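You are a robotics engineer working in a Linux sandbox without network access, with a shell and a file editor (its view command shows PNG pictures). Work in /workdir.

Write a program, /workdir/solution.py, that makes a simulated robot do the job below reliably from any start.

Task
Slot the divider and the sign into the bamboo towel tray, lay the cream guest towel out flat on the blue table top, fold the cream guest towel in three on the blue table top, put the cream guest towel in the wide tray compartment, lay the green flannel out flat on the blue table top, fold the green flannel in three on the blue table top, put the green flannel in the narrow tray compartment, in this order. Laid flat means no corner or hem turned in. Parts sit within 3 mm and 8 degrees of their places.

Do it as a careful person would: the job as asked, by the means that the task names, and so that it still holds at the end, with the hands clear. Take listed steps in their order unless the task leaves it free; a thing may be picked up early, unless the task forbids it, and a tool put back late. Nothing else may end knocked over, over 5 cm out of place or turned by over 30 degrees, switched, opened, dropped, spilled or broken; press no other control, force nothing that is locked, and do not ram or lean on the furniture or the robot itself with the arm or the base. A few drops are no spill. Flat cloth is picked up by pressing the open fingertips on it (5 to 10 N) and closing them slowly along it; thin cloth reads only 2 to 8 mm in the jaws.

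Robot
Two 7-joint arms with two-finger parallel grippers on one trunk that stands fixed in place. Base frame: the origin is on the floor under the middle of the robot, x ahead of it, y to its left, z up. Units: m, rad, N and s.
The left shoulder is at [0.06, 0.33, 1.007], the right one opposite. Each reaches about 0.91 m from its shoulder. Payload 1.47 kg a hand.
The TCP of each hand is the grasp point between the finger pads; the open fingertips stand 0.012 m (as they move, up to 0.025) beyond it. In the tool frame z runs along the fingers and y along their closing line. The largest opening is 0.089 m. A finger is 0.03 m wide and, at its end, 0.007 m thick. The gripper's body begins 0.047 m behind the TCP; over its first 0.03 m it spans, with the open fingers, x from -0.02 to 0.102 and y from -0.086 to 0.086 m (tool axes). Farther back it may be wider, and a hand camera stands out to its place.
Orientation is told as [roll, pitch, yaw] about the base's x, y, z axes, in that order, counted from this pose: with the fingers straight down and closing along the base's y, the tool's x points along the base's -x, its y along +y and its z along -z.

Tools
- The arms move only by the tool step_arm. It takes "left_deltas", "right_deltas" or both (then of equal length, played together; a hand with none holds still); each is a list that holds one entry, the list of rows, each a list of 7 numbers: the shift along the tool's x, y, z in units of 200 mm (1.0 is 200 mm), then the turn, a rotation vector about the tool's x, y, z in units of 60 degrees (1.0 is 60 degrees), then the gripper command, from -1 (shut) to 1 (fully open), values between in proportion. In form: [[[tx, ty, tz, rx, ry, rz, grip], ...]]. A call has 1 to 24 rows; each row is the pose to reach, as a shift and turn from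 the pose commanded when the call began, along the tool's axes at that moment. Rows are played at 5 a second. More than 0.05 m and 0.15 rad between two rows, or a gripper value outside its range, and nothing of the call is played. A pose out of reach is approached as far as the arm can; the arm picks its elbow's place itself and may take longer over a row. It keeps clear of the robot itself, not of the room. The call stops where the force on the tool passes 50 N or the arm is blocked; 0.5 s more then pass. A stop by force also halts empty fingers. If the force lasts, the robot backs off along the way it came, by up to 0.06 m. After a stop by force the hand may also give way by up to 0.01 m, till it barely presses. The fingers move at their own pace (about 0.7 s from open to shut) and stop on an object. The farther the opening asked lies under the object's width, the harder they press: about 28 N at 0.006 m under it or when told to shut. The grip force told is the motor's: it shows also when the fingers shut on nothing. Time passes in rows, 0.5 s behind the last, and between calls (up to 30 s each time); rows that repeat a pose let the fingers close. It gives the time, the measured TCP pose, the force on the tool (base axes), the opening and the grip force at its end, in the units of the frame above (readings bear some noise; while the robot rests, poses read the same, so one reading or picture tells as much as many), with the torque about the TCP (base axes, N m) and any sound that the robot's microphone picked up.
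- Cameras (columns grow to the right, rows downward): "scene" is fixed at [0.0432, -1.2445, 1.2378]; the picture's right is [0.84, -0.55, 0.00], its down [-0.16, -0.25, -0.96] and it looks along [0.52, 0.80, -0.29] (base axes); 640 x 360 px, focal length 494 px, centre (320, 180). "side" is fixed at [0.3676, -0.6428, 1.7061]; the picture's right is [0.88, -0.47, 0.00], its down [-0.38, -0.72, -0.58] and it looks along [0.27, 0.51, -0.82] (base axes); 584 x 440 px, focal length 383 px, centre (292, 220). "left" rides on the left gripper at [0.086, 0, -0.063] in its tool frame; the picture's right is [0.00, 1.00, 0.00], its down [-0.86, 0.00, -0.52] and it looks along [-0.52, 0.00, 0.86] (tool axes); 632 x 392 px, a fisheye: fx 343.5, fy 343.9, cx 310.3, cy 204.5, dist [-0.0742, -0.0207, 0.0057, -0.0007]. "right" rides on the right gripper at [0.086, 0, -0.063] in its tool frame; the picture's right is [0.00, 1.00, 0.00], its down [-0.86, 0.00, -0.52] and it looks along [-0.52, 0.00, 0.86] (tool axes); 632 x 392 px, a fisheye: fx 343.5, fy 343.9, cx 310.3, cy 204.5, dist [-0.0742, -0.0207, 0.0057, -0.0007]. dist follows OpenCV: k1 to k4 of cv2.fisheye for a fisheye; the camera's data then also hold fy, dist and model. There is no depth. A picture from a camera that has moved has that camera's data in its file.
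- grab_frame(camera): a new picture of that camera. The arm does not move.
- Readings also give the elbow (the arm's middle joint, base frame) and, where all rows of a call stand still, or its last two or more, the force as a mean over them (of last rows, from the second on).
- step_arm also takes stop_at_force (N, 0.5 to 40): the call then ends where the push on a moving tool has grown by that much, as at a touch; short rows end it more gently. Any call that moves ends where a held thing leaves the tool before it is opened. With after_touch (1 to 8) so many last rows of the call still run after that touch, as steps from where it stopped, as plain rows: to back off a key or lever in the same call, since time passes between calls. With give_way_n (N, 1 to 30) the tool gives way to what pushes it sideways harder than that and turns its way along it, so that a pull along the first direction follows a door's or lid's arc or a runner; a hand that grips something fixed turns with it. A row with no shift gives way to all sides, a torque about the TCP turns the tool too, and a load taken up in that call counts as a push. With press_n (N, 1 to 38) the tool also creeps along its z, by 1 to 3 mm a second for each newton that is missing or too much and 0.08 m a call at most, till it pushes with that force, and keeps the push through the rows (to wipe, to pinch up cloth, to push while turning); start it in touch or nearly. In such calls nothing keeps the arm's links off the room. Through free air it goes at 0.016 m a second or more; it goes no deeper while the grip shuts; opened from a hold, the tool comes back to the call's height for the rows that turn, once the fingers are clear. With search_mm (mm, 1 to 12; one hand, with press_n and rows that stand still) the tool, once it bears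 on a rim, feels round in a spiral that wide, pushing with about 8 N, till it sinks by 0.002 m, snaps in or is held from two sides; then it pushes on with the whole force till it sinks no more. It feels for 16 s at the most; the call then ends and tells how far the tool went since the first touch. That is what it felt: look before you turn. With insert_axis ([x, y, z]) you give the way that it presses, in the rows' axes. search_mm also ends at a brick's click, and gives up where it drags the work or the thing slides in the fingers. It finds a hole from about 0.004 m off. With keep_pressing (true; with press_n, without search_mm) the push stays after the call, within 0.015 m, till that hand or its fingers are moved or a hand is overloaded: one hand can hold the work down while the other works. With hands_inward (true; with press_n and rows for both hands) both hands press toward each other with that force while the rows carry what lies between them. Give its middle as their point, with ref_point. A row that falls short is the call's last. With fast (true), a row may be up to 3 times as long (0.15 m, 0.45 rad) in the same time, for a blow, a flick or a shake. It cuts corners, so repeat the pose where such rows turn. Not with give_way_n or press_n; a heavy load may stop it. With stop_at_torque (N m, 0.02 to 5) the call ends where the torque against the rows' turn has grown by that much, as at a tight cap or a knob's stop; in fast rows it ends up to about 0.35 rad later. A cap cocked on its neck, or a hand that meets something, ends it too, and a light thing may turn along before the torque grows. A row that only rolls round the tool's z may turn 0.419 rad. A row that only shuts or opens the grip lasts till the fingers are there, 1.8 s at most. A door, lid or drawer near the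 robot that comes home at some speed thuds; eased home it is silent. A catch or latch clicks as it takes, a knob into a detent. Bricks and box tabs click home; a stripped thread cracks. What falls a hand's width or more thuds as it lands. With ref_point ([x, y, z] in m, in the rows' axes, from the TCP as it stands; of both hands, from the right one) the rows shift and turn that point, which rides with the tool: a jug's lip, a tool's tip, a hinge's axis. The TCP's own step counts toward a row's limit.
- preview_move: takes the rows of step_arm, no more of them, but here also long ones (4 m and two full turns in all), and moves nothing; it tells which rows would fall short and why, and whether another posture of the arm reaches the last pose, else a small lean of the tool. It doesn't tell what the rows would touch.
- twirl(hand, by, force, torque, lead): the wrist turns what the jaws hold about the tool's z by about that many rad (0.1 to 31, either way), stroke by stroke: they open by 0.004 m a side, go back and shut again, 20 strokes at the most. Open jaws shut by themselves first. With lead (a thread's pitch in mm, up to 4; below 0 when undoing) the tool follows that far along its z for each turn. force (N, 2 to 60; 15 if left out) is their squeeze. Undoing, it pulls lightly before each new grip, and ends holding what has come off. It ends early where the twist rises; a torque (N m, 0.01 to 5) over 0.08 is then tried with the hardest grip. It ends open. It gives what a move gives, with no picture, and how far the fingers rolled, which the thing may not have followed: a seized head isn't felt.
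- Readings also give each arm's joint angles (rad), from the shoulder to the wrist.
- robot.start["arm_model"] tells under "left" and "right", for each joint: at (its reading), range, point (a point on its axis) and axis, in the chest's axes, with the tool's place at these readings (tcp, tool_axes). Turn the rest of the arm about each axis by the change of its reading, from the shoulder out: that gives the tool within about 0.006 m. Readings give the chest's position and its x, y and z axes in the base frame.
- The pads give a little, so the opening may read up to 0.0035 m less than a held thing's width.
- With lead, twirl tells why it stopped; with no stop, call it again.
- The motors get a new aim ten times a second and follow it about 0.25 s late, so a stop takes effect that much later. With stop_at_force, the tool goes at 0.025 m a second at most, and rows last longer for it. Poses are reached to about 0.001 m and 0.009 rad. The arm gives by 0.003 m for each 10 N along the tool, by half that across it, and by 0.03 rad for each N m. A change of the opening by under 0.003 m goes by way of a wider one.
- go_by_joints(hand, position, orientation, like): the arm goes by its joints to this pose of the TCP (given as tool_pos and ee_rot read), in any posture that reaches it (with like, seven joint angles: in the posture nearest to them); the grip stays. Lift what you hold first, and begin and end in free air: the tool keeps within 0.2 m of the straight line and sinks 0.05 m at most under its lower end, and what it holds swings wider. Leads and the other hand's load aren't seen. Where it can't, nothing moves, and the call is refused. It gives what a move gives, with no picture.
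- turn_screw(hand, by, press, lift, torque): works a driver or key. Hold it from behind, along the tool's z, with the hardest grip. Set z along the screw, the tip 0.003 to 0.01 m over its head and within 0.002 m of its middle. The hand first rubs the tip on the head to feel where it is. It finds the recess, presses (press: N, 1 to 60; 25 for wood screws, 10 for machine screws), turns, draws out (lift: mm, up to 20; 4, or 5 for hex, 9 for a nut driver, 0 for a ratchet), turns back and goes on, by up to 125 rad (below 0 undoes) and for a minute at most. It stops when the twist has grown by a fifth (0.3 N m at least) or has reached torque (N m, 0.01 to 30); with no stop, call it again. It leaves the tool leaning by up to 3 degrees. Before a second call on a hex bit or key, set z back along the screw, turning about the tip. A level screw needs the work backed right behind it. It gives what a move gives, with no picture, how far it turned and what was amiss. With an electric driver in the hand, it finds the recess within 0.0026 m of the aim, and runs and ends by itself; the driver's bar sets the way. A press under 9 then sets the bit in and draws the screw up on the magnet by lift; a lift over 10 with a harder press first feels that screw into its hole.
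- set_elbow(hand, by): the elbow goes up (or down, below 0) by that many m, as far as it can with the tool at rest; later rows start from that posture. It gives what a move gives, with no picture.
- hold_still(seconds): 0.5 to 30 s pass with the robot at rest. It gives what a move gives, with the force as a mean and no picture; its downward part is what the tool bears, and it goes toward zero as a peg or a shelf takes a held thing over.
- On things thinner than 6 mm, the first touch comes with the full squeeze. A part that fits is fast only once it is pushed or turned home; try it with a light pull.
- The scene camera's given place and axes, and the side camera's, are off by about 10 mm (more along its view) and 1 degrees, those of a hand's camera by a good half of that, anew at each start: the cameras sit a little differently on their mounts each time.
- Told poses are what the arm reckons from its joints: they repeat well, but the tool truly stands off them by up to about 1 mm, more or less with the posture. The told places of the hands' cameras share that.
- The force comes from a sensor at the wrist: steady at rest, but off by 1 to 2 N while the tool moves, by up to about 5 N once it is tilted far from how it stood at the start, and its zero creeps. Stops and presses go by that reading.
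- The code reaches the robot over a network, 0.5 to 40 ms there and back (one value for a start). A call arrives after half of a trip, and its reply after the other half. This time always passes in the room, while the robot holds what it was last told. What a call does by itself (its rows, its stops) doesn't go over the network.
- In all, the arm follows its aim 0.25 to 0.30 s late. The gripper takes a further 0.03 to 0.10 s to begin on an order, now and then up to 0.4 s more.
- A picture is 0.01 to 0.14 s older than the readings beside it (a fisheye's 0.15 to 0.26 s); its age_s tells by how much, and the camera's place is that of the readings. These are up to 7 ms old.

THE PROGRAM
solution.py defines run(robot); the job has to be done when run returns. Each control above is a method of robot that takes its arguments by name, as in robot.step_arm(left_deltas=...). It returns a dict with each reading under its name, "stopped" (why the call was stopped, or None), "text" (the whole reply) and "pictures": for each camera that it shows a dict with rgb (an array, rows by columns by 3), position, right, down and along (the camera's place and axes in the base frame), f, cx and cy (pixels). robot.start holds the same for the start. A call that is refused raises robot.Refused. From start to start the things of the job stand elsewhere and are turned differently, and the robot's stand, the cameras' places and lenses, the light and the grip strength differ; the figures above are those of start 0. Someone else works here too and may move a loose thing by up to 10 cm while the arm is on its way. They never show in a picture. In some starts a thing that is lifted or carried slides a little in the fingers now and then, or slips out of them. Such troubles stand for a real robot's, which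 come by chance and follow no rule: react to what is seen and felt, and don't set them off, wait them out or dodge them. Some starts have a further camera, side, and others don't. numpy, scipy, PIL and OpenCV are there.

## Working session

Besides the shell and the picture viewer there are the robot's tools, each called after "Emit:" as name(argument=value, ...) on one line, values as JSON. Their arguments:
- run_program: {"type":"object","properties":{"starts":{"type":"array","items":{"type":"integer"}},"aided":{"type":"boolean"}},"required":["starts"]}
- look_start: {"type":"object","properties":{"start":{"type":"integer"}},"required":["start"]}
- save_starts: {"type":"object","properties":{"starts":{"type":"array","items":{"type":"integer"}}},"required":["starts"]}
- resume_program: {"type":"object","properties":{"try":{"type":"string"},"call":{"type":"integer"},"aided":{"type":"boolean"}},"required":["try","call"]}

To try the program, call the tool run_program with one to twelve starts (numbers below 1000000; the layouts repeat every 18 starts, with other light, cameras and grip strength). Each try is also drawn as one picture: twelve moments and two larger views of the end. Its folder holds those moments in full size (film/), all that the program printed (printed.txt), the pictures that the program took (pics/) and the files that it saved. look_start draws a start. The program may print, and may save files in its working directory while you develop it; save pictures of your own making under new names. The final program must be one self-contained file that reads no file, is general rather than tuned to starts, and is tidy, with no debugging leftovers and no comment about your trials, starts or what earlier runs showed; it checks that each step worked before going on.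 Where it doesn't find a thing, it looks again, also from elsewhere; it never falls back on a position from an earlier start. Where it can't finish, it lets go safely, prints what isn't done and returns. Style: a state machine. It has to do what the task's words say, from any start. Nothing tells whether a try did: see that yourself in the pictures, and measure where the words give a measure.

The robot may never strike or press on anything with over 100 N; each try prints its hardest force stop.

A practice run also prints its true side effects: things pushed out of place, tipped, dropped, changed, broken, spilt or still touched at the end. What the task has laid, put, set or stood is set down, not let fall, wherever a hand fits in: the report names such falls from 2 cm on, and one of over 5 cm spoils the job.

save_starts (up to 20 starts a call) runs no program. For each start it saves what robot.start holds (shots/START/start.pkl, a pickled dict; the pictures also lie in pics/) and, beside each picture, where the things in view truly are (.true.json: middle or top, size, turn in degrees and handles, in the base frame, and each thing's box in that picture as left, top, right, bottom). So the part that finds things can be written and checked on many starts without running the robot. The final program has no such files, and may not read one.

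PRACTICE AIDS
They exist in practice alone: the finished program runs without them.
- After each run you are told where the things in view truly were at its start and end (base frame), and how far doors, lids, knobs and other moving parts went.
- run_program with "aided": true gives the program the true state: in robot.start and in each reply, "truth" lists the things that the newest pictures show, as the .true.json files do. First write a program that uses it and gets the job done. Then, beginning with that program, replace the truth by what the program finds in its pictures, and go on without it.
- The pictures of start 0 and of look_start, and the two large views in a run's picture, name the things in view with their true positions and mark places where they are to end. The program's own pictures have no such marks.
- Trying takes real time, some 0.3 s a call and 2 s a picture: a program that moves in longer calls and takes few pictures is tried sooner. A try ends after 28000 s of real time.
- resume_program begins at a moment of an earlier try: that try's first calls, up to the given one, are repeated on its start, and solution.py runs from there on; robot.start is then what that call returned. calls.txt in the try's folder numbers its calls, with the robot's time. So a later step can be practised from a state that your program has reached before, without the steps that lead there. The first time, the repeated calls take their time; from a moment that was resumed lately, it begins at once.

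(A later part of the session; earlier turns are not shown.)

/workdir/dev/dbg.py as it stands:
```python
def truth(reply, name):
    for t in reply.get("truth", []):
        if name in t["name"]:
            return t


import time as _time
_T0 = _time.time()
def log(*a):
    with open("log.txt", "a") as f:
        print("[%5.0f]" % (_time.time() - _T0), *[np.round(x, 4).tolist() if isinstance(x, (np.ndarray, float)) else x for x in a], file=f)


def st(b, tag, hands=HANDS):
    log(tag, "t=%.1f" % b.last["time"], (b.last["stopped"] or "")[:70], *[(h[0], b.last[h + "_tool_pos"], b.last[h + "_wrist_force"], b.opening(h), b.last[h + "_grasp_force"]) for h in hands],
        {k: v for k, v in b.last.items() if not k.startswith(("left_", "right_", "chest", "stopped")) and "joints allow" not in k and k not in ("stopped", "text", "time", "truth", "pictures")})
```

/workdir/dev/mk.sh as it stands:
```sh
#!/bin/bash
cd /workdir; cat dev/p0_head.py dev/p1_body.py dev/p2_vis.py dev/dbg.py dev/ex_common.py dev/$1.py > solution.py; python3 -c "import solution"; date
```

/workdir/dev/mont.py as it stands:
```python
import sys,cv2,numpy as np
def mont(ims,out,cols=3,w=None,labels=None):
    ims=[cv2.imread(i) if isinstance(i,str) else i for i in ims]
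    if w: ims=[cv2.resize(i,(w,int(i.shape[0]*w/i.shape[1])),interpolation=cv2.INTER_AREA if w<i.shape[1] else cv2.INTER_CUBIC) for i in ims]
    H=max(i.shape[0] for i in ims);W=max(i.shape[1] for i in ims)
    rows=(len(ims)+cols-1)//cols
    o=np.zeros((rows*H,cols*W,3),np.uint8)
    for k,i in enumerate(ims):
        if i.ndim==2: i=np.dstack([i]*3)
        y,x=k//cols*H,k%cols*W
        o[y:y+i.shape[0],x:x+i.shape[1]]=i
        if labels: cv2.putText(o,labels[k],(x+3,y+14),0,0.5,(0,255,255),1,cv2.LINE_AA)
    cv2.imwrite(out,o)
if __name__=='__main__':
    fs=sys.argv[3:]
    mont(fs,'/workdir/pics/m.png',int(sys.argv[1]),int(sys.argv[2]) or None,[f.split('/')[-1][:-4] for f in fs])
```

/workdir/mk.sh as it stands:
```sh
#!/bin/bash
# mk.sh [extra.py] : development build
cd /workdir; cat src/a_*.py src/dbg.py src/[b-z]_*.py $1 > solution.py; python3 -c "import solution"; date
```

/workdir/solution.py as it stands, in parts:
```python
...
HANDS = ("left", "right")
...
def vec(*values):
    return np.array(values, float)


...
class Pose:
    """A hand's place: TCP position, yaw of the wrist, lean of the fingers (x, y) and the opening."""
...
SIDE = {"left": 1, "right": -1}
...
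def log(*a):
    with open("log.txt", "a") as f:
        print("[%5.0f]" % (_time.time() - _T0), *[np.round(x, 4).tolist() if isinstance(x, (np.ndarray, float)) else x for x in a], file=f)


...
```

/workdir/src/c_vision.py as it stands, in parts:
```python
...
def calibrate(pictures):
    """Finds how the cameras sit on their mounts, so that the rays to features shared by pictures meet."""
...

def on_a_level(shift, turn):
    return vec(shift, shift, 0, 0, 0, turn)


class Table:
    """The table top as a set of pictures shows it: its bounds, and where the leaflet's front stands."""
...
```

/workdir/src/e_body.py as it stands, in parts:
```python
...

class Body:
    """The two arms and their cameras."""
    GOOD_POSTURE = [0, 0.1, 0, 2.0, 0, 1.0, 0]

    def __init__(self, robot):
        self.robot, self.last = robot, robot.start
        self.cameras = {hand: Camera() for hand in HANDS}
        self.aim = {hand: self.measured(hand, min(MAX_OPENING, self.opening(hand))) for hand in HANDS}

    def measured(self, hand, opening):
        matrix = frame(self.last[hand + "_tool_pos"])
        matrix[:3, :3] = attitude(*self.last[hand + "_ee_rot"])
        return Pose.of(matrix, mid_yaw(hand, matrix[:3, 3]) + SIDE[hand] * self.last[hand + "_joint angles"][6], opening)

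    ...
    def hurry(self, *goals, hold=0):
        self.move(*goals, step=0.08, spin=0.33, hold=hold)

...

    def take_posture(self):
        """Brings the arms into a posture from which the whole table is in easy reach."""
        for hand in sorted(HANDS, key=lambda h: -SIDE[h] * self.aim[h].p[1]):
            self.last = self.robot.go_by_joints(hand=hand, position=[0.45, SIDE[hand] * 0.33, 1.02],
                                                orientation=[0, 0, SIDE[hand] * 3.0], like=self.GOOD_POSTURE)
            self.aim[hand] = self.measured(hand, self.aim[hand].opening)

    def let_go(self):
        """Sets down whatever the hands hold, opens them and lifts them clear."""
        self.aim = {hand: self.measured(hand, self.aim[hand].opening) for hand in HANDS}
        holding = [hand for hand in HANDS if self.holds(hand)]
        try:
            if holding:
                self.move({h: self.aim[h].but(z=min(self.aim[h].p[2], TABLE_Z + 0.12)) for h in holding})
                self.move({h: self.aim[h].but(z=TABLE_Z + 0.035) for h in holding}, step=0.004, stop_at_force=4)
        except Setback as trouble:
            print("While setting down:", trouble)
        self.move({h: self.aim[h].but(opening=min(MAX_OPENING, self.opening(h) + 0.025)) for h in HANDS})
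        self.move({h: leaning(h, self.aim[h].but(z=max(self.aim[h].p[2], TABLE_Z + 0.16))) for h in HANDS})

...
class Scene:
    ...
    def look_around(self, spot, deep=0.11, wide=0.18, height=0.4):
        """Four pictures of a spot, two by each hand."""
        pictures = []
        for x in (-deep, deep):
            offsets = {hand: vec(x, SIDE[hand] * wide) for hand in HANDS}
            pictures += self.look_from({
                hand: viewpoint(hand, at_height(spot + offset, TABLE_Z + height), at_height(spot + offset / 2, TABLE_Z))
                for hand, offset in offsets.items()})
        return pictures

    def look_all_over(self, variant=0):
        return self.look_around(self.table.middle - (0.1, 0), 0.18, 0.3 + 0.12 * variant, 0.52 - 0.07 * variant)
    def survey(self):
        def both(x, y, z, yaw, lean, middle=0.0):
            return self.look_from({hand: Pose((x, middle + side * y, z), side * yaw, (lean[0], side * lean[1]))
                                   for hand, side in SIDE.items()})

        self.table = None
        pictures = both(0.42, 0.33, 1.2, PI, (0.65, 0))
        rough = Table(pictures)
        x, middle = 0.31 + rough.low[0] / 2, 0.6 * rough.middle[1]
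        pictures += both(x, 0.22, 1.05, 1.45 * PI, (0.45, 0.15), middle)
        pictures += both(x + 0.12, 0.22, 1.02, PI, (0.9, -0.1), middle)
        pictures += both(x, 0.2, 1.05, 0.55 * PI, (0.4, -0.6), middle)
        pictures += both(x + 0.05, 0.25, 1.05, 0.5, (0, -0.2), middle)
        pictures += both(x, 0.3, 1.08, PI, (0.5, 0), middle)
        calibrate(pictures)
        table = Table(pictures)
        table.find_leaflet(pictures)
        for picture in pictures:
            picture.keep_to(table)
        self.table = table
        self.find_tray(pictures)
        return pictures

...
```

```bash
cd /workdir && cat src/g_cloth.py src/h_job.py
```

```text
# ---------------------------------------------------------------- the cloths

class Folder:
    """Finds a cloth, lays it out, folds it and puts it into its compartment."""
    PINCH_Z = TABLE_Z + 0.029      # the TCP's height when the fingers press on one layer
    HEM_BITE = 0.038

    def __init__(self, scene, cloth, pictures):
        self.scene, self.body, self.cloth = scene, scene.body, cloth
        self.shape = find_cloth(cloth, scene.table, pictures)
        self.spot = self.shape and self.shape.centre
        self.diagonal = math.hypot(cloth.length, cloth.width)
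        self.luck = np.random.default_rng(0)

    def locate(self):
        scene = self.scene
        for variant in (0, 1, 0, 1):
            close = self.spot is not None
            pictures = scene.look_around(self.spot, height=0.42) if close else scene.look_all_over(variant)
            self.shape = find_cloth(self.cloth, scene.table, pictures)
            was, self.spot = self.spot, self.shape and self.shape.centre
            if self.shape and close and norm(self.spot - was) < 0.15:
                show(self)  #DBG
                return pictures
        raise Setback(f"the {self.cloth.name} is not in sight")

    def room(self):
        """The stretch of the table, along y, between the tray and the end where a cloth may wait."""
        tray_side = moved(self.scene.tray, [(x, TRAY[0, 1, 1], 0) for x in TRAY[0, :, 0]])[:, 1].max()
        return tray_side + 0.035, self.scene.table.high[1] - 0.26

    def centred(self, width):
        """The y, as near to the robot's middle as there is room, for something so wide."""
        low, high = self.room()
        return max(low + width / 2, min(0, high - width / 2))

    def pinch_pose(self, hand, xy, yaw, opening):
        """The pose for a pinch, leant only so that both fingertips still touch, or None."""
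        upright = Pose((*xy, self.PINCH_Z), yaw, opening=opening)
        away = unit(xy - SHOULDER[hand][:2])
        pad = along(yaw) * np.sign(along(yaw) @ away)
        for lean in np.arange(0, 0.56, 0.05):
            pose = upright.but(lean=min(lean, 0.1) * away + max(0, lean - 0.1) * pad)
            if overreach(hand, pose) <= 0 and not self.scene.near_leaflet(pose):
                return pose if xy[0] > self.scene.table.low[0] + 0.012 else None
        return None

    def approach(self, grips, z):
        above = {hand: leaning(hand, grip.but(z=TABLE_Z + 0.16)) for hand, grip in grips.items()}
        waiting = {OTHER[hand]: aside(OTHER[hand], grip.p[1]) for hand, grip in grips.items()}
        self.body.hurry({**waiting, **above}, {**waiting, **{hand: grip.but(z=z) for hand, grip in grips.items()}})

    def pinch(self, grips, inward, force=7, height=0.025):
        """Presses the fingertips on the cloth and closes them. inward, by hand: the side whose finger stays still."""
        body = self.body
        self.approach(grips, self.PINCH_Z + height)
        closing = np.r_[np.zeros(int(height / 0.0032) + 3), np.linspace(0, 1, 7)[1:], 1]
        body.play({hand: [body.aim[hand].but(opening=grip.opening * (1 - s), shift=(*(inward[hand] * s * grip.opening / 2), 0))
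                          for s in closing] for hand, grip in grips.items()}, press_n=force)
        st(body, "pinch", grips)  #DBG
        if not all(body.holds(hand) for hand in grips):
            raise Setback(f"a pinch missed the {self.cloth.name}")

    def release(self, hands, opening, away):
        body = self.body
        body.grip(hands, opening)
        body.move({hand: leaning(hand, body.aim[hand].but(shift=(*away, 0.035))) for hand in hands},
                  {hand: leaning(hand, body.aim[hand].but(shift=(*away, 0.1))) for hand in hands})

    def tip_grip(self, hand, tip, toward):
        """The pinch of a tip along the side that runs toward a point: its pose, that side, and the way into the cloth."""
        hem, other = sorted(tip.sides, key=lambda side: -side @ (toward - tip.point))
        inward = left_of(hem) * np.sign(left_of(hem) @ other)
        slant = np.clip((hem @ other) / (inward @ other), -0.5, 1.2)
        xy = tip.point + 0.019 * inward + 0.02 * (1 + slant) * hem
        yaw = nearest(heading(hem), mid_yaw(hand, xy) + SIDE[hand] * 1.15)
        pose = None if self.scene.over_tray(xy, 0.03) else self.pinch_pose(hand, xy, yaw, self.HEM_BITE)
        return pose and (pose, hem, inward)

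    def middle_grip(self):
        """A wide pinch well inside the cloth, clear of the tray's walls and the divider: the hand and its pose."""
        outline = self.shape.outline[::5].astype(np.float32)
        points = grid(outline.min(0), outline.max(0), 0.01).reshape(-1, 2)
        depth = np.array([cv2.pointPolygonTest(outline, tuple(p), True) for p in points])
        x, y, _ = moved(inv(self.scene.tray), at_height(points, TABLE_Z)).T
        to_wall = abs(np.maximum(abs(x), abs(y)) - TRAY_HALF_INSIDE)
        to_wood = np.where(self.scene.over_tray(points, 0), np.minimum(to_wall, abs(y - DIVIDER.seat[1])), to_wall)
        score = np.minimum(depth, to_wood - 0.025) + self.luck.normal(0, 0.003, len(points))
        for xy in points[np.argsort(-score)][:(depth > 0.01).sum()]:
            hand = min(HANDS, key=lambda h: norm(xy - SHOULDER[h][:2]))
            pose = self.pinch_pose(hand, xy, mid_yaw(hand, xy), 0.06)
            if pose:
                return hand, pose
        raise Setback(f"the {self.cloth.name} is out of reach")

    def move_aside(self):
        """Slides the heap to the table's end, to make room."""
        body, table = self.body, self.scene.table
        hand, grip = self.middle_grip()
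        self.pinch({hand: grip}, {hand: vec(0, 0)}, height=0.06)
        start = body.aim[hand]
        self.spot = vec(table.low[0] + 0.17, table.high[1] - 0.125)
        end = start.but(shift=(*(self.spot - self.shape.centre), 0))
        body.go(hand, *(leaning(hand, p.but(shift=(0, 0, z))) for p, z in ((start, 0.04), (end, 0.04), (end, 0.01))))
        self.release([hand], 0.07, (0, 0))

    def drag_out(self):
        """Lifts the cloth by one point until it hangs free, and draws it out along the table."""
        body, shape = self.body, self.shape
        choices = [(tip.merit * self.luck.lognormal(0, 0.3) * (1 if hand == "left" else 0.5), hand, grip)
                   for tip in shape.tips for hand in HANDS if (grip := self.tip_grip(hand, tip, shape.centre))]
        if choices:
            _, hand, (grip, _, inward) = max(choices, key=lambda choice: choice[0])
            show(self, {hand: grip})  #DBG
            self.pinch({hand: grip}, {hand: inward}, height=0.04)
        else:
            hand, grip = self.middle_grip()
            self.pinch({hand: grip}, {hand: vec(0, 0)}, height=0.06)
        start, hang = body.aim[hand], self.diagonal - 0.025
        x, last = self.scene.table.low[0] + 0.21, self.centred(hang) - hang / 2 + 0.04
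        first = min(last + hang + 0.1, self.room()[1], SHOULDER[hand][1] + 0.62)
        way = [start.but(z=TABLE_Z + 0.2), start.but(z=TABLE_Z + hang + 0.06, shift=(x - start.p[0], 0, 0))]
        way += [Pose((x, first + s * (last - first), self.PINCH_Z + 0.01 + hang * (1 - drop)), start.yaw, opening=0)
                for s, drop in ((0, 0), (0.35, 0.17), (0.65, 0.5), (1, 1))]
        self.spot = vec(x, last + hang / 2)
        waiting = aside(OTHER[hand], last if hand == "left" else first)
        body.move(*({hand: leaning(hand, self.wrist_free(hand, pose)), OTHER[hand]: waiting} for pose in way))
        st(body, "dragged", [hand])  #DBG
        self.release([hand], 0.035, (0, -0.01))

    @staticmethod
    def wrist_free(hand, pose):
        middle = mid_yaw(hand, pose.p)
        return pose.but(yaw=np.clip(pose.yaw, middle - 2.6, middle + 2.6))

    def best_pair(self):
        """The two tips that most likely are the ends of a long hem: a score and, by hand, their tip_grip."""
        best = (0, None)
        for a, b in itertools.permutations(self.shape.tips, 2):
            distance = norm(a.point - b.point)
            if distance < 0.17 or (a.point - b.point)[1] < -0.15 * distance:
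                continue
            grips = {"left": self.tip_grip("left", a, b.point), "right": self.tip_grip("right", b, a.point)}
            if not all(grips.values()):
                continue
            hands = [moved(grip[0].matrix, [(0, 0, -0.06), CAMERA_PLACE, (0, 0, -WRIST_BACK)]) for grip in grips.values()]
            if (norm(hands[0][:, None] - hands[1], axis=-1) < (0.14, 0.11, 0.16)).any():
                continue
            straight = self.shape.straight_between(a, b)
            if distance > self.cloth.length + 0.025:
                promise = 0.1 if straight else 0.7
            elif straight and distance > self.cloth.length - 0.06:
                promise = 3
            else:
                promise = min(1, distance / self.cloth.width)
            strain = sum(norm(grip[0].lean) for grip in grips.values())
            score = a.merit * b.merit * promise * math.exp(-2 * strain) * self.luck.lognormal(0, 0.2)
            best = max(best, (score, grips), key=lambda choice: choice[0])
        log("pair", best[0])  #DBG
        return best

    def spread(self, grips):
        """Lifts the cloth by two tips, draws it taut between them, and lays it down toward the robot."""
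        body, cloth = self.body, self.cloth
        show(self, {h: g[0] for h, g in grips.items()})  #DBG
        self.pinch({hand: grip[0] for hand, grip in grips.items()}, {hand: grip[2] for hand, grip in grips.items()})
        start = dict(body.aim)
        line, centre = (start["left"].p - start["right"].p)[:2], (start["left"].p + start["right"].p) / 2
        slew = PI / 2 - nearest(heading(line), PI / 2, 2 * PI)
        twist = {hand: slew + wrap(heading(-SIDE[hand] * line) - heading(grips[hand][1])) for hand in HANDS}

        def hands(middle, span, turned=1.0):
            half = span / 2 * along(heading(line) + turned * slew)
            return {hand: leaning(hand, Pose(middle + SIDE[hand] * vec(*half, 0), start[hand].yaw + turned * twist[hand], opening=0))
                    for hand in HANDS}

        span, near = norm(line), self.scene.table.low[0]
        top = vec(near + 0.24, self.centred(cloth.length + 0.02), self.PINCH_Z + min(cloth.length, self.diagonal - 0.5 * span) + 0.03)
        self.spot = vec(near + 0.2, top[1])
        lifted = at_height(centre[:2], TABLE_Z + 0.12)
        body.move(*(hands(lifted + s * (top - lifted), span - 0.01, s) for s in np.linspace(0, 1, 2 + int(abs(slew) / 0.3))), hold=4)
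        span = self.draw_taut(lambda width: hands(top, width), span - 0.01)
        y = self.centred(span + 0.05)
        far = self.scene.leaflet_front([y - span / 2, y + span / 2]) - 0.045
        hang = cloth.width if span > 0.75 * cloth.length else cloth.length - 0.03
        first, last = vec(far, y, self.PINCH_Z + hang - 0.01), vec(near + 0.075, y, self.PINCH_Z + 0.009)
        body.move(hands(first + (0, 0, 0.01), span), hands(first, span), step=0.03, hold=3)
        share = np.linspace(0, 1, 13)[1:]
        drop = np.interp(share, (0, 0.35, 0.6, 0.85, 1), (0, 0.17, 0.44, 0.78, 1))
        body.move(*(hands(first + (last - first) * (s, 0, d), span) for s, d in zip(share, drop)))
        st(body, "laid")  #DBG
        self.release(HANDS, 0.03, (-0.02, 0))

    def draw_taut(self, hands, span):
        """Parts the hands in small steps until the cloth pulls. Gives the span at which it is just straight."""
        def pull():
            return -sum(SIDE[hand] * self.body.last[hand + "_mean force"][1] for hand in HANDS) / 2

        slack, span0 = pull(), span
        F = []  #DBG
        while span < self.diagonal - 0.05:
            span += 0.018
            self.body.move(hands(span), hold=2)
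            F.append(round(pull() - slack, 2))  #DBG
            if not all(self.body.holds(hand) for hand in HANDS):
                raise Setback(f"the {self.cloth.name} slipped from a hand")
            if pull() - slack > 0.6:
                break
        log("taut", span0, span, F)  #DBG
        return span - min(0.014, 0.004 + 0.004 * (pull() - slack))

    def folds_shown(self):
        """How many folds the cloth shows if it lies as a neat rectangle, else None."""
        cloth, shape = self.cloth, self.shape
        if shape.cover > 0.8:
            return 0 if shape.is_rectangle(cloth.width, cloth.length, 0.018, 0.012) and shape.cover > 0.95 else None
        folds = 1 if shape.cover > 0.52 else 2
        return folds if shape.is_rectangle(cloth.width, cloth.length * (3 - folds) / 3, 0.03, 0.022) else None

    def fold(self, side, folds_before):
        """Lays a third of the cloth over, by the two corners on its left (side 1) or right (-1)."""
        body, cloth = self.body, self.cloth
        own = "left" if side > 0 else "right"
        near, far = self.shape.quadrangle()[:, (side + 1) // 2]
        hem = unit(far - near)
        inward = -side * left_of(hem)
        grips = {hand: self.pinch_pose(hand, corner + 0.02 * inward, nearest(heading(hem), SIDE[hand] * PI), 0.036)
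                 for hand, corner in ((own, far - 0.022 * hem), (OTHER[own], near + 0.022 * hem))}
        if not all(grips.values()):
            return self.slide(-side)
        show(self, grips)  #DBG
        self.pinch(grips, dict.fromkeys(HANDS, inward), height=0.008)
        travel = cloth.length * 2 / 3 - 0.085 + 0.01 * folds_before
        rise = 0.014 + 0.007 * folds_before
        body.play({hand: [pose.but(shift=(*(inward * travel * (1 - math.cos(a)) / 2), 0.39 * travel * math.sin(a) + rise * a / PI))
                          for a in np.linspace(0, PI, 15)[1:]] for hand, pose in body.aim.items()})
        st(body, "over")  #DBG
        self.release(HANDS, 0.03, 0.02 * inward)

    def slide(self, side):
        """Draws the cloth to its left (side 1) or right (-1) under the fingertips, so that both hands reach its other end."""
        body, corners = self.body, self.shape.quadrangle()
        edge = corners[:, (side + 1) // 2].mean(0)
        distance = min(0.2, side * (self.room()[(side + 1) // 2] - edge[1]))
        hand = "left" if side > 0 else "right"
        grip = self.pinch_pose(hand, edge - (0, side * 0.03), SIDE[hand] * 1.5 * PI, 0.07)
        if grip is None or distance < 0.02:
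            raise Setback(f"the {self.cloth.name} lies out of reach")
        self.approach({hand: grip}, self.PINCH_Z + 0.015)
        way = np.r_[np.zeros(7), np.linspace(0, side * distance, 14)]
        body.play({hand: [body.aim[hand].but(shift=(0, y, 0)) for y in way]}, press_n=5)
        self.spot = self.spot + (0, side * distance)
        body.go(hand, body.aim[hand].but(shift=(0, 0, 0.1)))

    def stow(self):
        """Lifts the folded cloth by its near end, stands its far end in the compartment and lays it down."""
        body, scene, cloth = self.body, self.scene, self.cloth
        hand = min(HANDS, key=lambda h: norm(scene.tray[:3, 3] - SHOULDER[h]))
        near, far = self.shape.quadrangle().mean(1)
        ahead = unit(far - near)
        grip = self.pinch_pose(hand, near + 0.03 * ahead, nearest(heading(ahead) + PI / 2, SIDE[hand] * 1.5 * PI), 0.06)
        if grip is None:
            return self.slide(SIDE[hand])
        show(self, {hand: grip})  #DBG
        self.pinch({hand: grip}, {hand: ahead}, force=9, height=0.025)
        start, radius = body.aim[hand], cloth.width - 0.055

        def arc(low, direction):
            return [leaning(hand, low.but(shift=radius * vec(*(direction * (1 - math.cos(a))), math.sin(a))))
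                    for a in np.linspace(0, 0.46 * PI, 13)]

        place = scene.tray @ frame((0.06 - cloth.width / 2, np.mean(cloth.bay), 0))
        end = Pose((*place[:2, 3], self.PINCH_Z + TRAY_FLOOR + 0.01), nearest(heading(place[:2, 1]), start.yaw), opening=0)
        up, down = arc(start, ahead), arc(end, place[:2, 0])[::-1]
        self.spot = None
        body.go(hand, *up[1:], up[-1].but(shift=(0, 0, 0.08)))
        body.go(hand, down[0].but(shift=(-0.03, 0, 0.07)), step=0.025, hold=4)
        peek(self, hand, "above")  #DBG
        body.go(hand, down[0].but(shift=(-0.02, 0, 0.015)), down[0], step=0.02)
        peek(self, hand, "standing")  #DBG
        body.go(hand, *down[1:])
        st(body, "laid in", [hand]); peek(self, hand, "laid")  #DBG
        self.spot = moved(scene.tray, (0, np.mean(cloth.bay), 0))[:2]
        body.go(hand, *(body.aim[hand].but(opening=0.06 * s, shift=-0.025 * s * place[:3, 0]) for s in (0.25, 0.5, 0.75, 1)))
        body.go(hand, body.aim[hand].but(shift=(0, 0, 0.1)))

    def is_stowed(self, pictures):
        cloth, tray = self.cloth, self.scene.tray
        inside = grid((-TRAY_HALF_INSIDE, cloth.bay[0]), (TRAY_HALF_INSIDE, cloth.bay[1]), 0.004)
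        covered = (shown(pictures, cloth.colour, moved(tray, at_height(inside, 0.02)))[0] > 0.4).sum() * 0.004 ** 2
        around = grid((-0.3, -0.3), (0.3, 0.3), 0.004)
        beyond = (abs(around - (0, np.mean(cloth.bay))) > (TRAY_HALF_INSIDE + 0.005, np.ptp(cloth.bay) / 2 + 0.005)).any(-1)
        spilt = opened(shown(pictures, cloth.colour, moved(tray, at_height(around, TRAY_RIM)))[0] > 0.7, 1)[beyond].sum() * 0.004 ** 2
        log("stowed", covered / (cloth.length * cloth.width / 3), spilt)  #DBG
        return covered > 0.8 * cloth.length * cloth.width / 3 and spilt < 0.0004


# ---------------------------------------------------------------- the job

class State(enum.Enum):
    SURVEY = enum.auto()
    INSPECT_PART = enum.auto()
    STAND_UP = enum.auto()
    BRING = enum.auto()
    SLOT_IN = enum.auto()
    MAKE_ROOM = enum.auto()
    INSPECT_CLOTH = enum.auto()
    DRAG_OUT = enum.auto()
    SPREAD = enum.auto()
    FOLD = enum.auto()
    STOW = enum.auto()
    RECOVER = enum.auto()
    DONE = enum.auto()


class Job:
    """Each state is a method that gives the next. Every action is followed by an inspection of what it did."""
    TRIES = {State.SURVEY: 3, State.INSPECT_PART: 14, State.MAKE_ROOM: 6, State.INSPECT_CLOTH: 45, State.RECOVER: 25}

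    def __init__(self, robot):
        self.robot, self.body = robot, Body(robot)
        self.scene = Scene(self.body)
        self.todo = [DIVIDER, SIGN, TOWEL, FLANNEL]
        self.handlers = {}
        self.tries = Counter()
        self.folds = None       # None until the cloth has been seen lying flat
        self.fold_side = self.pair = self.last_action = None

    @property
    def handler(self):
        return self.handlers[self.todo[0]]

    def run(self):
        state = State.SURVEY
        state = getattr(self, "first", state)  #DBG
        while state is not State.DONE:
            self.tries[state, self.todo[0]] += 1
            if self.tries[state, self.todo[0]] > self.TRIES.get(state, math.inf):
                break
            log("STATE", state.name, self.todo[0].name, "t=%.1f" % self.body.last["time"]); keep(self)  #DBG
            if self.body.last["time"] > LIMIT: break  #DBG
            try:
                state = getattr(self, state.name.lower())()
            except (Setback, self.robot.Refused) as trouble:
                log("SETBACK", str(trouble))  #DBG
                print(f"{state.name}: {trouble}")
                state = State.RECOVER
        self.finish()

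    def inspection(self):
        if not self.handlers:
            return State.SURVEY
        if not self.todo:
            return State.DONE
        return State.INSPECT_PART if isinstance(self.todo[0], Part) else State.INSPECT_CLOTH

    def survey(self):
        self.body.take_posture()
        pictures = self.scene.survey()
        self.handlers = {thing: (Fitter if isinstance(thing, Part) else Folder)(self.scene, thing, pictures) for thing in self.todo}
        return self.inspection()

    def inspect_part(self):
        fitter = self.handler
        fitter.locate()
        if fitter.is_seated():
            self.scene.fitted.append(self.todo.pop(0))
            return State.MAKE_ROOM if self.todo[0] is TOWEL else self.inspection()
        if not fitter.is_upright():
            return State.STAND_UP
        return State.SLOT_IN if fitter.picking_hand() == fitter.seating_hand() else State.BRING

    def stand_up(self):
        self.handler.stand_up()
        return State.INSPECT_PART

    def bring(self):
        self.handler.bring()
        return State.INSPECT_PART

    def slot_in(self):
        self.handler.slot_in(self.tries[State.SLOT_IN, self.todo[0]] - 1)
        return State.INSPECT_PART

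    def make_room(self):
        waiting = self.handlers[FLANNEL]
        waiting.locate()
        if waiting.shape.outline[:, 1].min() < waiting.room()[1] - 0.03:
            waiting.move_aside()
        return State.INSPECT_CLOTH

    def inspect_cloth(self):
        folder = self.handler
        pictures = folder.locate()
        if self.folds == 2 and self.scene.over_tray(folder.spot, 0):
            self.scene.find_tray(pictures)
            if folder.is_stowed(pictures) or ONCE:
                self.todo.pop(0)
                self.folds = self.last_action = None
                return self.inspection()
        folds = folder.folds_shown()
        if folds == 0:
            self.fold_side = -1 if folder.spot[1] >= 0 else 1
        self.folds = folds if folds == 0 or (self.folds is not None and folds in (self.folds, self.folds + 1)) else None
        if self.folds is not None:
            return State.STOW if self.folds == 2 else State.FOLD
        score, self.pair = folder.best_pair()
        heap = folder.shape.cover < 0.4 and self.last_action is not State.DRAG_OUT
        return State.DRAG_OUT if self.pair is None or (heap and score < 0.15) else State.SPREAD

    def drag_out(self):
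        self.last_action = State.DRAG_OUT
        self.handler.drag_out()
        return State.INSPECT_CLOTH

    def spread(self):
        self.last_action = State.SPREAD
        self.handler.spread(self.pair)
        return State.INSPECT_CLOTH

    def fold(self):
        self.handler.fold(self.fold_side * (-1) ** self.folds, self.folds)
        return State.INSPECT_CLOTH

    def stow(self):
        self.handler.stow()
        return State.INSPECT_CLOTH

    def recover(self):
        self.body.let_go()
        return self.inspection()

    def finish(self):
        try:
            self.body.let_go()
        except (Setback, self.robot.Refused) as trouble:
            print("While letting go:", trouble)
        if self.todo:
            print("Not done:", ", ".join(f"the {thing.name} is not in its place in the tray" for thing in self.todo))


def run(robot):
    Job(robot).run()
```

```bash
cd /workdir; ls runs; ls runs/009*; cat t/lib.py; for d in runs/009*; do echo $d; head -c 1500 $d/log.txt; done 2>/dev/null | head -80
```

```text
002_start7
003_start7
004_start0
004_start11
004_start7
004_start9
005_start0
005_start11
005_start12
005_start7
006_start12
007_start12
008_start12
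009_start11
009_start13
009_start2
009_start4
009_start6
runs/009_start11:
calls.txt
film
film.png
log.txt
pics
printed.txt
solution.py

runs/009_start13:
calls.txt
film
film.png
log.txt
pics
printed.txt
solution.py

runs/009_start2:
calls.txt
film
film.png
log.txt
pics
printed.txt
solution.py

runs/009_start4:
calls.txt
film
film.png
log.txt
pics
printed.txt
solution.py

runs/009_start6:
calls.txt
film
film.png
log.txt
pics
printed.txt
solution.py
import sys,time,pickle,json,glob,os; sys.path.insert(0,'/workdir/dev')
from mont import mont
for _f in sorted(glob.glob('/workdir/src/[a-z]_*.py')): exec(compile(open(_f).read(),_f,'exec'))
exec(open('/workdir/src/dbg.py').read())
VERB=[True]
def log(*a):
    if VERB[0]: print('   ',*[_r(x) for x in a])
np.set_printoptions(suppress=True,linewidth=200)
def load(f):
    d=json.load(open(f[:-4]+'.json')); d['rgb']=cv2.imread(f)[...,::-1].copy(); return d
def tr(s):
    T={}
    for f in glob.glob(f'/workdir/shots/{s}/pics/*.true.json'):
        for t in json.load(open(f))['things']: T[t['name']]=t
    return T
_a=math.atan2(.5165,.8563); MOUNT=frame(CAMERA_PLACE); MOUNT[:3,:3]=np.array([[0,1,0],[-math.cos(_a),0,-math.sin(_a)],[-math.sin(_a),0,math.cos(_a)]]).T
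def pic(f,cams,opening=MAX_OPENING):
    p=Picture(load(f),cams[f[:-4].split('_')[-1]]); p.tool=p.told@inv(MOUNT); p.hide_fingers(p.tool,opening); p.name=f.split('/')[-1]; return p
def overlay(p):
    im=p.rgb[...,::-1].copy()
    for c,col in (('table',(255,0,0)),('bamboo',(0,200,255)),('cream',(255,255,255)),('green',(0,255,0)),('dark',(0,0,255))):
        m=p.mask(c); im[m]=im[m]*0.5+np.array(col)*0.5
    for c in cv2.findContours(p.clear,cv2.RETR_LIST,1)[0]: cv2.drawContours(im,[c],0,(255,0,255),1)
    return im
def draw(im,p,boxes,place,col=(0,255,255),k=1):
    for b in boxes:
        C=np.array(list(itertools.product(*b.T)))
        for i,j in itertools.combinations(range(8),2):
            if (C[i]!=C[j]).sum()==1:
                uv=p.project(moved(place,np.linspace(C[i],C[j],12))); cv2.polylines(im,[(((uv+.5)*k-.5)*16).astype(np.int32)],False,col,1,cv2.LINE_AA,4)
runs/009_start11
[    5] home t=3.5  ('l', [0.4497, 0.33, 1.0198], [-0.1, 0.2, 0.3], 0.0887, 0.0) {}
[    5]    q [-0.002, -0.297, 0.005, 2.194, -0.003, 1.246, -0.138] [0.857, -0.3, -0.197, 2.065, -0.059, 1.372, -2.463]
[    9] home t=6.9  ('r', [0.4501, -0.3302, 1.0193], [-0.2, 0.1, -0.2], 0.0887, 0.1) {}
[    9]    q [-0.002, -0.298, 0.003, 2.194, -0.005, 1.244, -0.14] [0.017, -0.295, -0.017, 2.192, -0.003, 1.246, -0.136]
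[   14] view t=8.4  ('l', [0.4205, 0.3305, 1.2005], [0.9, -0.1, -0.6], 0.0887, 0.1) ('r', [0.4193, -0.3292, 1.2006], [-0.1, 0.1, 0.2], 0.0887, 0.1) {}
[   14]    q [-0.028, -0.642, 0.014, 2.07, 0.017, 1.314, -0.016] [-0.009, -0.648, 0.007, 2.073, 0.003, 1.314, -0.009]
[   19] view t=10.4  ('l', [0.4451, 0.2206, 1.0504], [1.0, -0.2, -0.8], 0.0887, 0.0) ('r', [0.4445, -0.2196, 1.0501], [-0.2, 0.0, 0.3], 0.0887, 0.1) {}
[   19]    q [-0.384, -0.721, 0.656, 2.45, 0.229, 0.883, 1.539] [-0.391, -0.728, 0.668, 2.45, 0.229, 0.885, 1.536]
[   24] view t=12.8  ('l', [0.5652, 0.2194, 1.0008], [1.7, -0.3, -2.0], 0.0887, 0.1) ('r', [0.5648, -0.2189, 1.0009], [0.0, 0.0, -0.1], 0.0887, 0.0) {}
[   24]    q [-0.382, -0.234, 0.562, 2.621, -0.215, -0.188, 0.456] [-0.431, -0.243, 0.614, 2.625, -0.208, -0.195, 0.461]
[   29] view t=15.3  ('l', [0.445, 0.1999, 1.0506], [1.7, 0.1, -1.5], 0.0887, 0.1) ('r', [0.4445, -0.1993, 1.0507], [-0.1, -0.2, 0.0], 0.0887, 0.0) {}
[   29]    q [1.021, -0.874, -0.787, 2.595, -0.204, 0.648, -1.023] [1.026, -0.876, -0.789, 2.592, -0.216, 0.653, -1.014]
[   33] runs/009_start13
[    6] home t=3.6  ('l', [0.4494, 0.3299, 1.0197], [0.0, 0.2, 0.1], 0.0888, 0.0) {}
[    6]    q [0.0, -0.298, 0.0, 2.194, 0.0, 1.246, -0.141] [1.452, -0.34, -0.871, 2.039, -0.267, 1.335, -2.466]
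[   10] home t=7.0  ('r', [0.4501, -0.33, 1.0196], [0.0, -0.3, 0.2], 0.0888, 0.0) {}
[   10]    q [0.0, -0.298, 0.0, 2.194, 0.0, 1.246, -0.143] [-0.002, -0.295, 0.002, 2.19, 0.002, 1.248, -0.143]
[   14] view t=8.6  ('l', [0.4204, 0.3301, 1.2006], [-0.4, 0.0, -0.7], 0.0888, 0.0) ('r', [0.4193, -0.3293, 1.2005], [-0.1, -0.4, 0.1], 0.0888, 0.2) {}
[   14]    q [-0.026, -0.646, 0.016, 2.073, 0.012, 1.311, -0.012] [-0.028, -0.648, 0.017, 2.075, 0.016, 1.312, -0.009]
[   19] view t=10.6  ('l', [0.4954, 0.22, 1.0502], [-0.1, 0.1, -1.3], 0.0888, 0.1) ('r', [0.4944, -0.2203, 1.0499], [0.0, -0.3, 0.2], 0.0888, 0.0) {}
[   19]    q [-0.431, -0.506, 0.686, 2.327, 0.087, 0.815, 1.618] [-0.436, -0.515, 0.693, 2.33, 0.091, 0.815, 1.621]
[   24] view t=13.1  ('l', [0.6154, 0.2199, 1.0], [0.1, -0.1, -2.1], 0.0888, 0.0) ('r', [0.6154, -0.2203, 1.0], [0.0, 0.0, 0.5], 0.0888, 0.0) {}
[   24]    q [-1.218, -0.134, 1.285, 2.41, -0.679, -0.18, 0.852] [-1.211, -0.136, 1.283, 2.416, -0.648, -0.182, 0.826]
[   31] view t=17.7  ('l', [0.4954, 0.2005, 1.0506], [0.8, 0.3, -1.4], 0.0888, 0.0) ('r', [0.4947, -0.2002, 1.0501], [0.2, 0.1, 0.3], 0.0888, 0.0) {}
[   31]    q [0.12, -0.403, -0.026, 2.403, 0.778, 0.801, -1.782] [0.117, -0.405, -0.019, 2.407, 0.778, 0.799, -1.778]
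[   36] view t=20.0  ('l', [0.546, 0.2runs/009_start2
[    6] home t=3.9  ('r', [0.4505, -0.3303, 1.0202], [0.1, 0.0, -0.1], 0.0888, 0.1) {}
[    6]    q [0.438, 0.106, 0.234, 1.67, -0.024, 1.37, -2.463] [-0.01, -0.295, 0.009, 2.19, 0.003, 1.246, -0.145]
[   10] home t=7.2  ('l', [0.4499, 0.3297, 1.0198], [0.3, -0.2, 0.5], 0.0888, 0.1) {}
[   10]    q [0.016, -0.298, -0.012, 2.194, -0.007, 1.244, -0.136] [-0.012, -0.297, 0.01, 2.192, 0.003, 1.246, -0.143]
[   14] view t=8.7  ('l', [0.42, 0.3313, 1.2003], [-0.2, -0.1, 0.2], 0.0888, 0.0) ('r', [0.4196, -0.3298, 1.2001], [-0.1, -0.5, 0.1], 0.0888, 0.0) {}
[   14]    q [-0.012, -0.644, 0.002, 2.073, 0.01, 1.312, -0.009] [-0.037, -0.646, 0.024, 2.075, 0.017, 1.312, -0.012]
[   19] view t=10.7  ('l', [0.4951, 0.0402, 1.0512], [0.0, -0.3, 0.5], 0.0888, 0.1) ('r', [0.4943, -0.4001, 1.0494], [-0.1, -0.8, 0.2], 0.0888, 0.0) {}
[   19]    q [-0.702, -0.264, 1.323, 1.977, -0.154, 0.955, 2.135] [-0.45, -0.489, 0.288, 2.423, 0.094, 0.723, 1.199]
[   24] view t=13.1  ('l', [0.6149, 0.0404, 1.0009], [0.1, 0.0, 0.6], 0.0888, 0.1) ('r', [0.6147, -0.4002, 1.0001], [-0.1, -0.8, 0.3], 0.0888, 0.2) {}
[   24]    q [-1.504, -0.344, 1.899, 2.147, -0.681, 0.035, 1.232] [1.276, -0.241, -1.251, 2.353, 1.091, -0.094, -1.206]
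[   29] view t=15.5  ('l', [0.4951, 0.0201, 1.0508], [0.2, -0.2, 0.8], 0.0888, 0.0) ('r', [0.4939, -0.3801, 1.0496], [0.1, -0.3, 0.5], 0.0888, 0.1) {}
[   29]    q [-1.393, 0.508, 2.016, 2.313, -0.394, 0.396, -0.588] [0.703, -0.562, -0.956, 2.292, 0.271, 0.935, -1.78]
[   34] view t=17runs/009_start4
[    5] home t=3.5  ('l', [0.4495, 0.3298, 1.0195], [0.0, 0.0, -0.1], 0.0888, 0.0) {}
[    5]    q [0.007, -0.297, -0.005, 2.194, -0.003, 1.246, -0.141] [0.487, -0.019, 0.089, 1.843, 0.002, 1.316, -2.566]
[    9] home t=7.0  ('r', [0.4497, -0.3302, 1.02], [0.0, 0.2, 0.4], 0.0888, 0.0) {}
[    9]    q [0.009, -0.297, -0.007, 2.194, -0.003, 1.246, -0.143] [-0.017, -0.297, 0.014, 2.192, 0.009, 1.246, -0.152]
[   15] view t=8.5  ('l', [0.42, 0.3301, 1.201], [0.5, -0.5, 0.5], 0.0888, 0.0) ('r', [0.4197, -0.3291, 1.2007], [0.2, 0.2, 0.4], 0.0888, 0.2) {}
[   15]    q [-0.021, -0.641, 0.014, 2.066, 0.009, 1.319, -0.005] [-0.042, -0.644, 0.03, 2.072, 0.019, 1.314, -0.012]
[   19] view t=10.6  ('l', [0.4955, 0.2201, 1.0499], [0.7, -0.8, 1.1], 0.0888, 0.0) ('r', [0.4956, -0.2195, 1.0488], [-0.2, 0.0, 0.4], 0.0888, 0.1) {}
[   19]    q [-0.428, -0.506, 0.684, 2.328, 0.08, 0.813, 1.632] [-0.449, -0.513, 0.705, 2.33, 0.096, 0.808, 1.62]
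[   24] view t=13.0  ('l', [0.6156, 0.2205, 1.0008], [1.0, -0.6, 0.5], 0.0888, 0.0) ('r', [0.6159, -0.2201, 0.9989], [0.1, 0.9, 0.5], 0.0888, 0.0) {}
[   24]    q [-1.218, -0.134, 1.278, 2.409, -0.7, -0.185, 0.869] [-1.246, -0.141, 1.314, 2.412, -0.663, -0.183, 0.84]
[   31] view t=17.5  ('l', [0.4954, 0.2003, 1.0506], [1.3, 0.7, -2.8], 0.0888, 0.1) ('r', [0.4954, -0.1999, 1.0488], [0.0, 0.1, 0.6], 0.0888, 0.1) {}
[   31]    q [0.131, -0.405, -0.033, 2.407, 0.777, 0.792, -1.777] [0.108, -0.403, -0.009, 2.407, 0.777, 0.794, -1.775]
[   36] view t=19.8  ('l'runs/009_start6
[    4] home t=3.7  ('r', [0.4494, -0.3301, 1.0197], [-0.2, -0.2, 0.3], 0.0887, 0.0) {}
[    4]    q [0.686, 0.248, 0.073, 1.662, -0.019, 1.232, -2.379] [-0.01, -0.297, 0.01, 2.192, 0.0, 1.248, -0.14]
[    7] home t=6.9  ('l', [0.4494, 0.3301, 1.02], [-0.2, 0.0, 0.2], 0.0887, 0.1) {}
[    7]    q [0.04, -0.302, -0.037, 2.197, -0.01, 1.241, -0.134] [-0.012, -0.297, 0.012, 2.192, 0.0, 1.248, -0.138]
[   12] view t=8.5  ('l', [0.421, 0.3296, 1.2005], [-0.3, 0.6, 0.2], 0.0887, 0.1) ('r', [0.4194, -0.3306, 1.2003], [0.2, -0.3, 0.2], 0.0887, 0.1) {}
[   12]    q [-0.037, -0.641, 0.024, 2.068, 0.017, 1.316, -0.012] [-0.035, -0.649, 0.017, 2.077, 0.023, 1.311, -0.021]
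[   17] view t=10.6  ('l', [0.4219, 0.0096, 1.0494], [-0.2, 0.6, 0.5], 0.0887, 0.0) ('r', [0.4201, -0.4304, 1.0498], [-0.3, -0.4, 0.0], 0.0887, 0.0) {}
[   17]    q [-0.585, -0.607, 1.232, 2.054, 0.206, 1.035, 1.997] [-0.463, -0.744, 0.168, 2.597, 0.161, 0.808, 1.018]
[   21] view t=12.8  ('l', [0.5411, 0.0101, 0.9987], [-0.6, 0.8, 0.2], 0.0887, 0.1) ('r', [0.5404, -0.4292, 1.0004], [-0.3, 0.0, -0.5], 0.0887, 0.1) {}
[   21]    q [-0.953, -0.461, 1.51, 2.32, -0.403, 0.07, 1.143] [0.67, -0.476, -0.878, 2.676, 0.284, -0.084, -0.611]
[   25] view t=15.2  ('l', [0.4216, -0.0104, 1.0499], [-0.4, 0.6, -0.6], 0.0887, 0.0) ('r', [0.4203, -0.4097, 1.0498], [-0.2, -0.3, 0.0], 0.0887, 0.1) {}
[   25]    q [0.74, -0.353, -0.002, 2.45, 0.459, 0.375, -1.042] [0.66, -0.97, -0.974, 2.421, -0.113, 1.051, -1.553]
[   28] view t=17.3  ('l
```

```bash
cd /workdir && python3 - <<'E'
import re
p='src/e_body.py'; s=open(p).read()
old=s[s.index("    def take_posture(self):"):s.index("    def let_go(self):")]
new='''    def take_posture(self, hands=HANDS):
        """Brings the arms into a posture from which the whole table is in easy reach."""
        for hand in sorted(hands, key=lambda h: -SIDE[h] * self.aim[h].p[1]):
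            self.last = self.robot.go_by_joints(hand=hand, position=REST[hand].p.tolist(),
                                                orientation=[0, 0, REST[hand].yaw], like=self.GOOD_POSTURE)
            self.aim[hand] = self.measured(hand, self.aim[hand].opening)

    def unwind(self):
        """Takes that posture again if an arm has wound itself far out of it."""
        wound = [hand for hand in HANDS if np.abs(self.last[hand + "_joint angles"][:5:2]).max() > 1.9]
        if wound:
            log("unwind", [self.last[h + "_joint angles"] for h in wound])  #DBG
            self.hurry(REST)
            self.take_posture(wound)

'''
s=s.replace(old,new)
s=s.replace('''                for hand, offset in offsets.items()})
        return pictures
''','''                for hand, offset in offsets.items()})
        self.body.unwind()
        return pictures
''')
s=s.replace('''        calibrate(pictures)
''','''        self.body.unwind()
        calibrate(pictures)
''')
s=s.replace('''class Body:
''','''REST = {hand: Pose((0.45, 0.33 * side, 1.02), 3.0 * side) for hand, side in SIDE.items()}


class Body:
''',1)
open(p,'w').write(s)
p='src/c_vision.py'; s=open(p).read()
s=s.replace('''def on_a_level(shift, turn):
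    return vec(shift, shift, 0, 0, 0, turn)


''','')
open(p,'w').write(s)
E
mkdir -p x; printf '\nLIMIT = 110; ONCE = True\n' > x/lim.py; ./mk.sh x/lim.py; python3 -m pyflakes solution.py 2>&1 | head
```

```text
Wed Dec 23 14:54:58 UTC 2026
python3.13: No module named pyflakes
```

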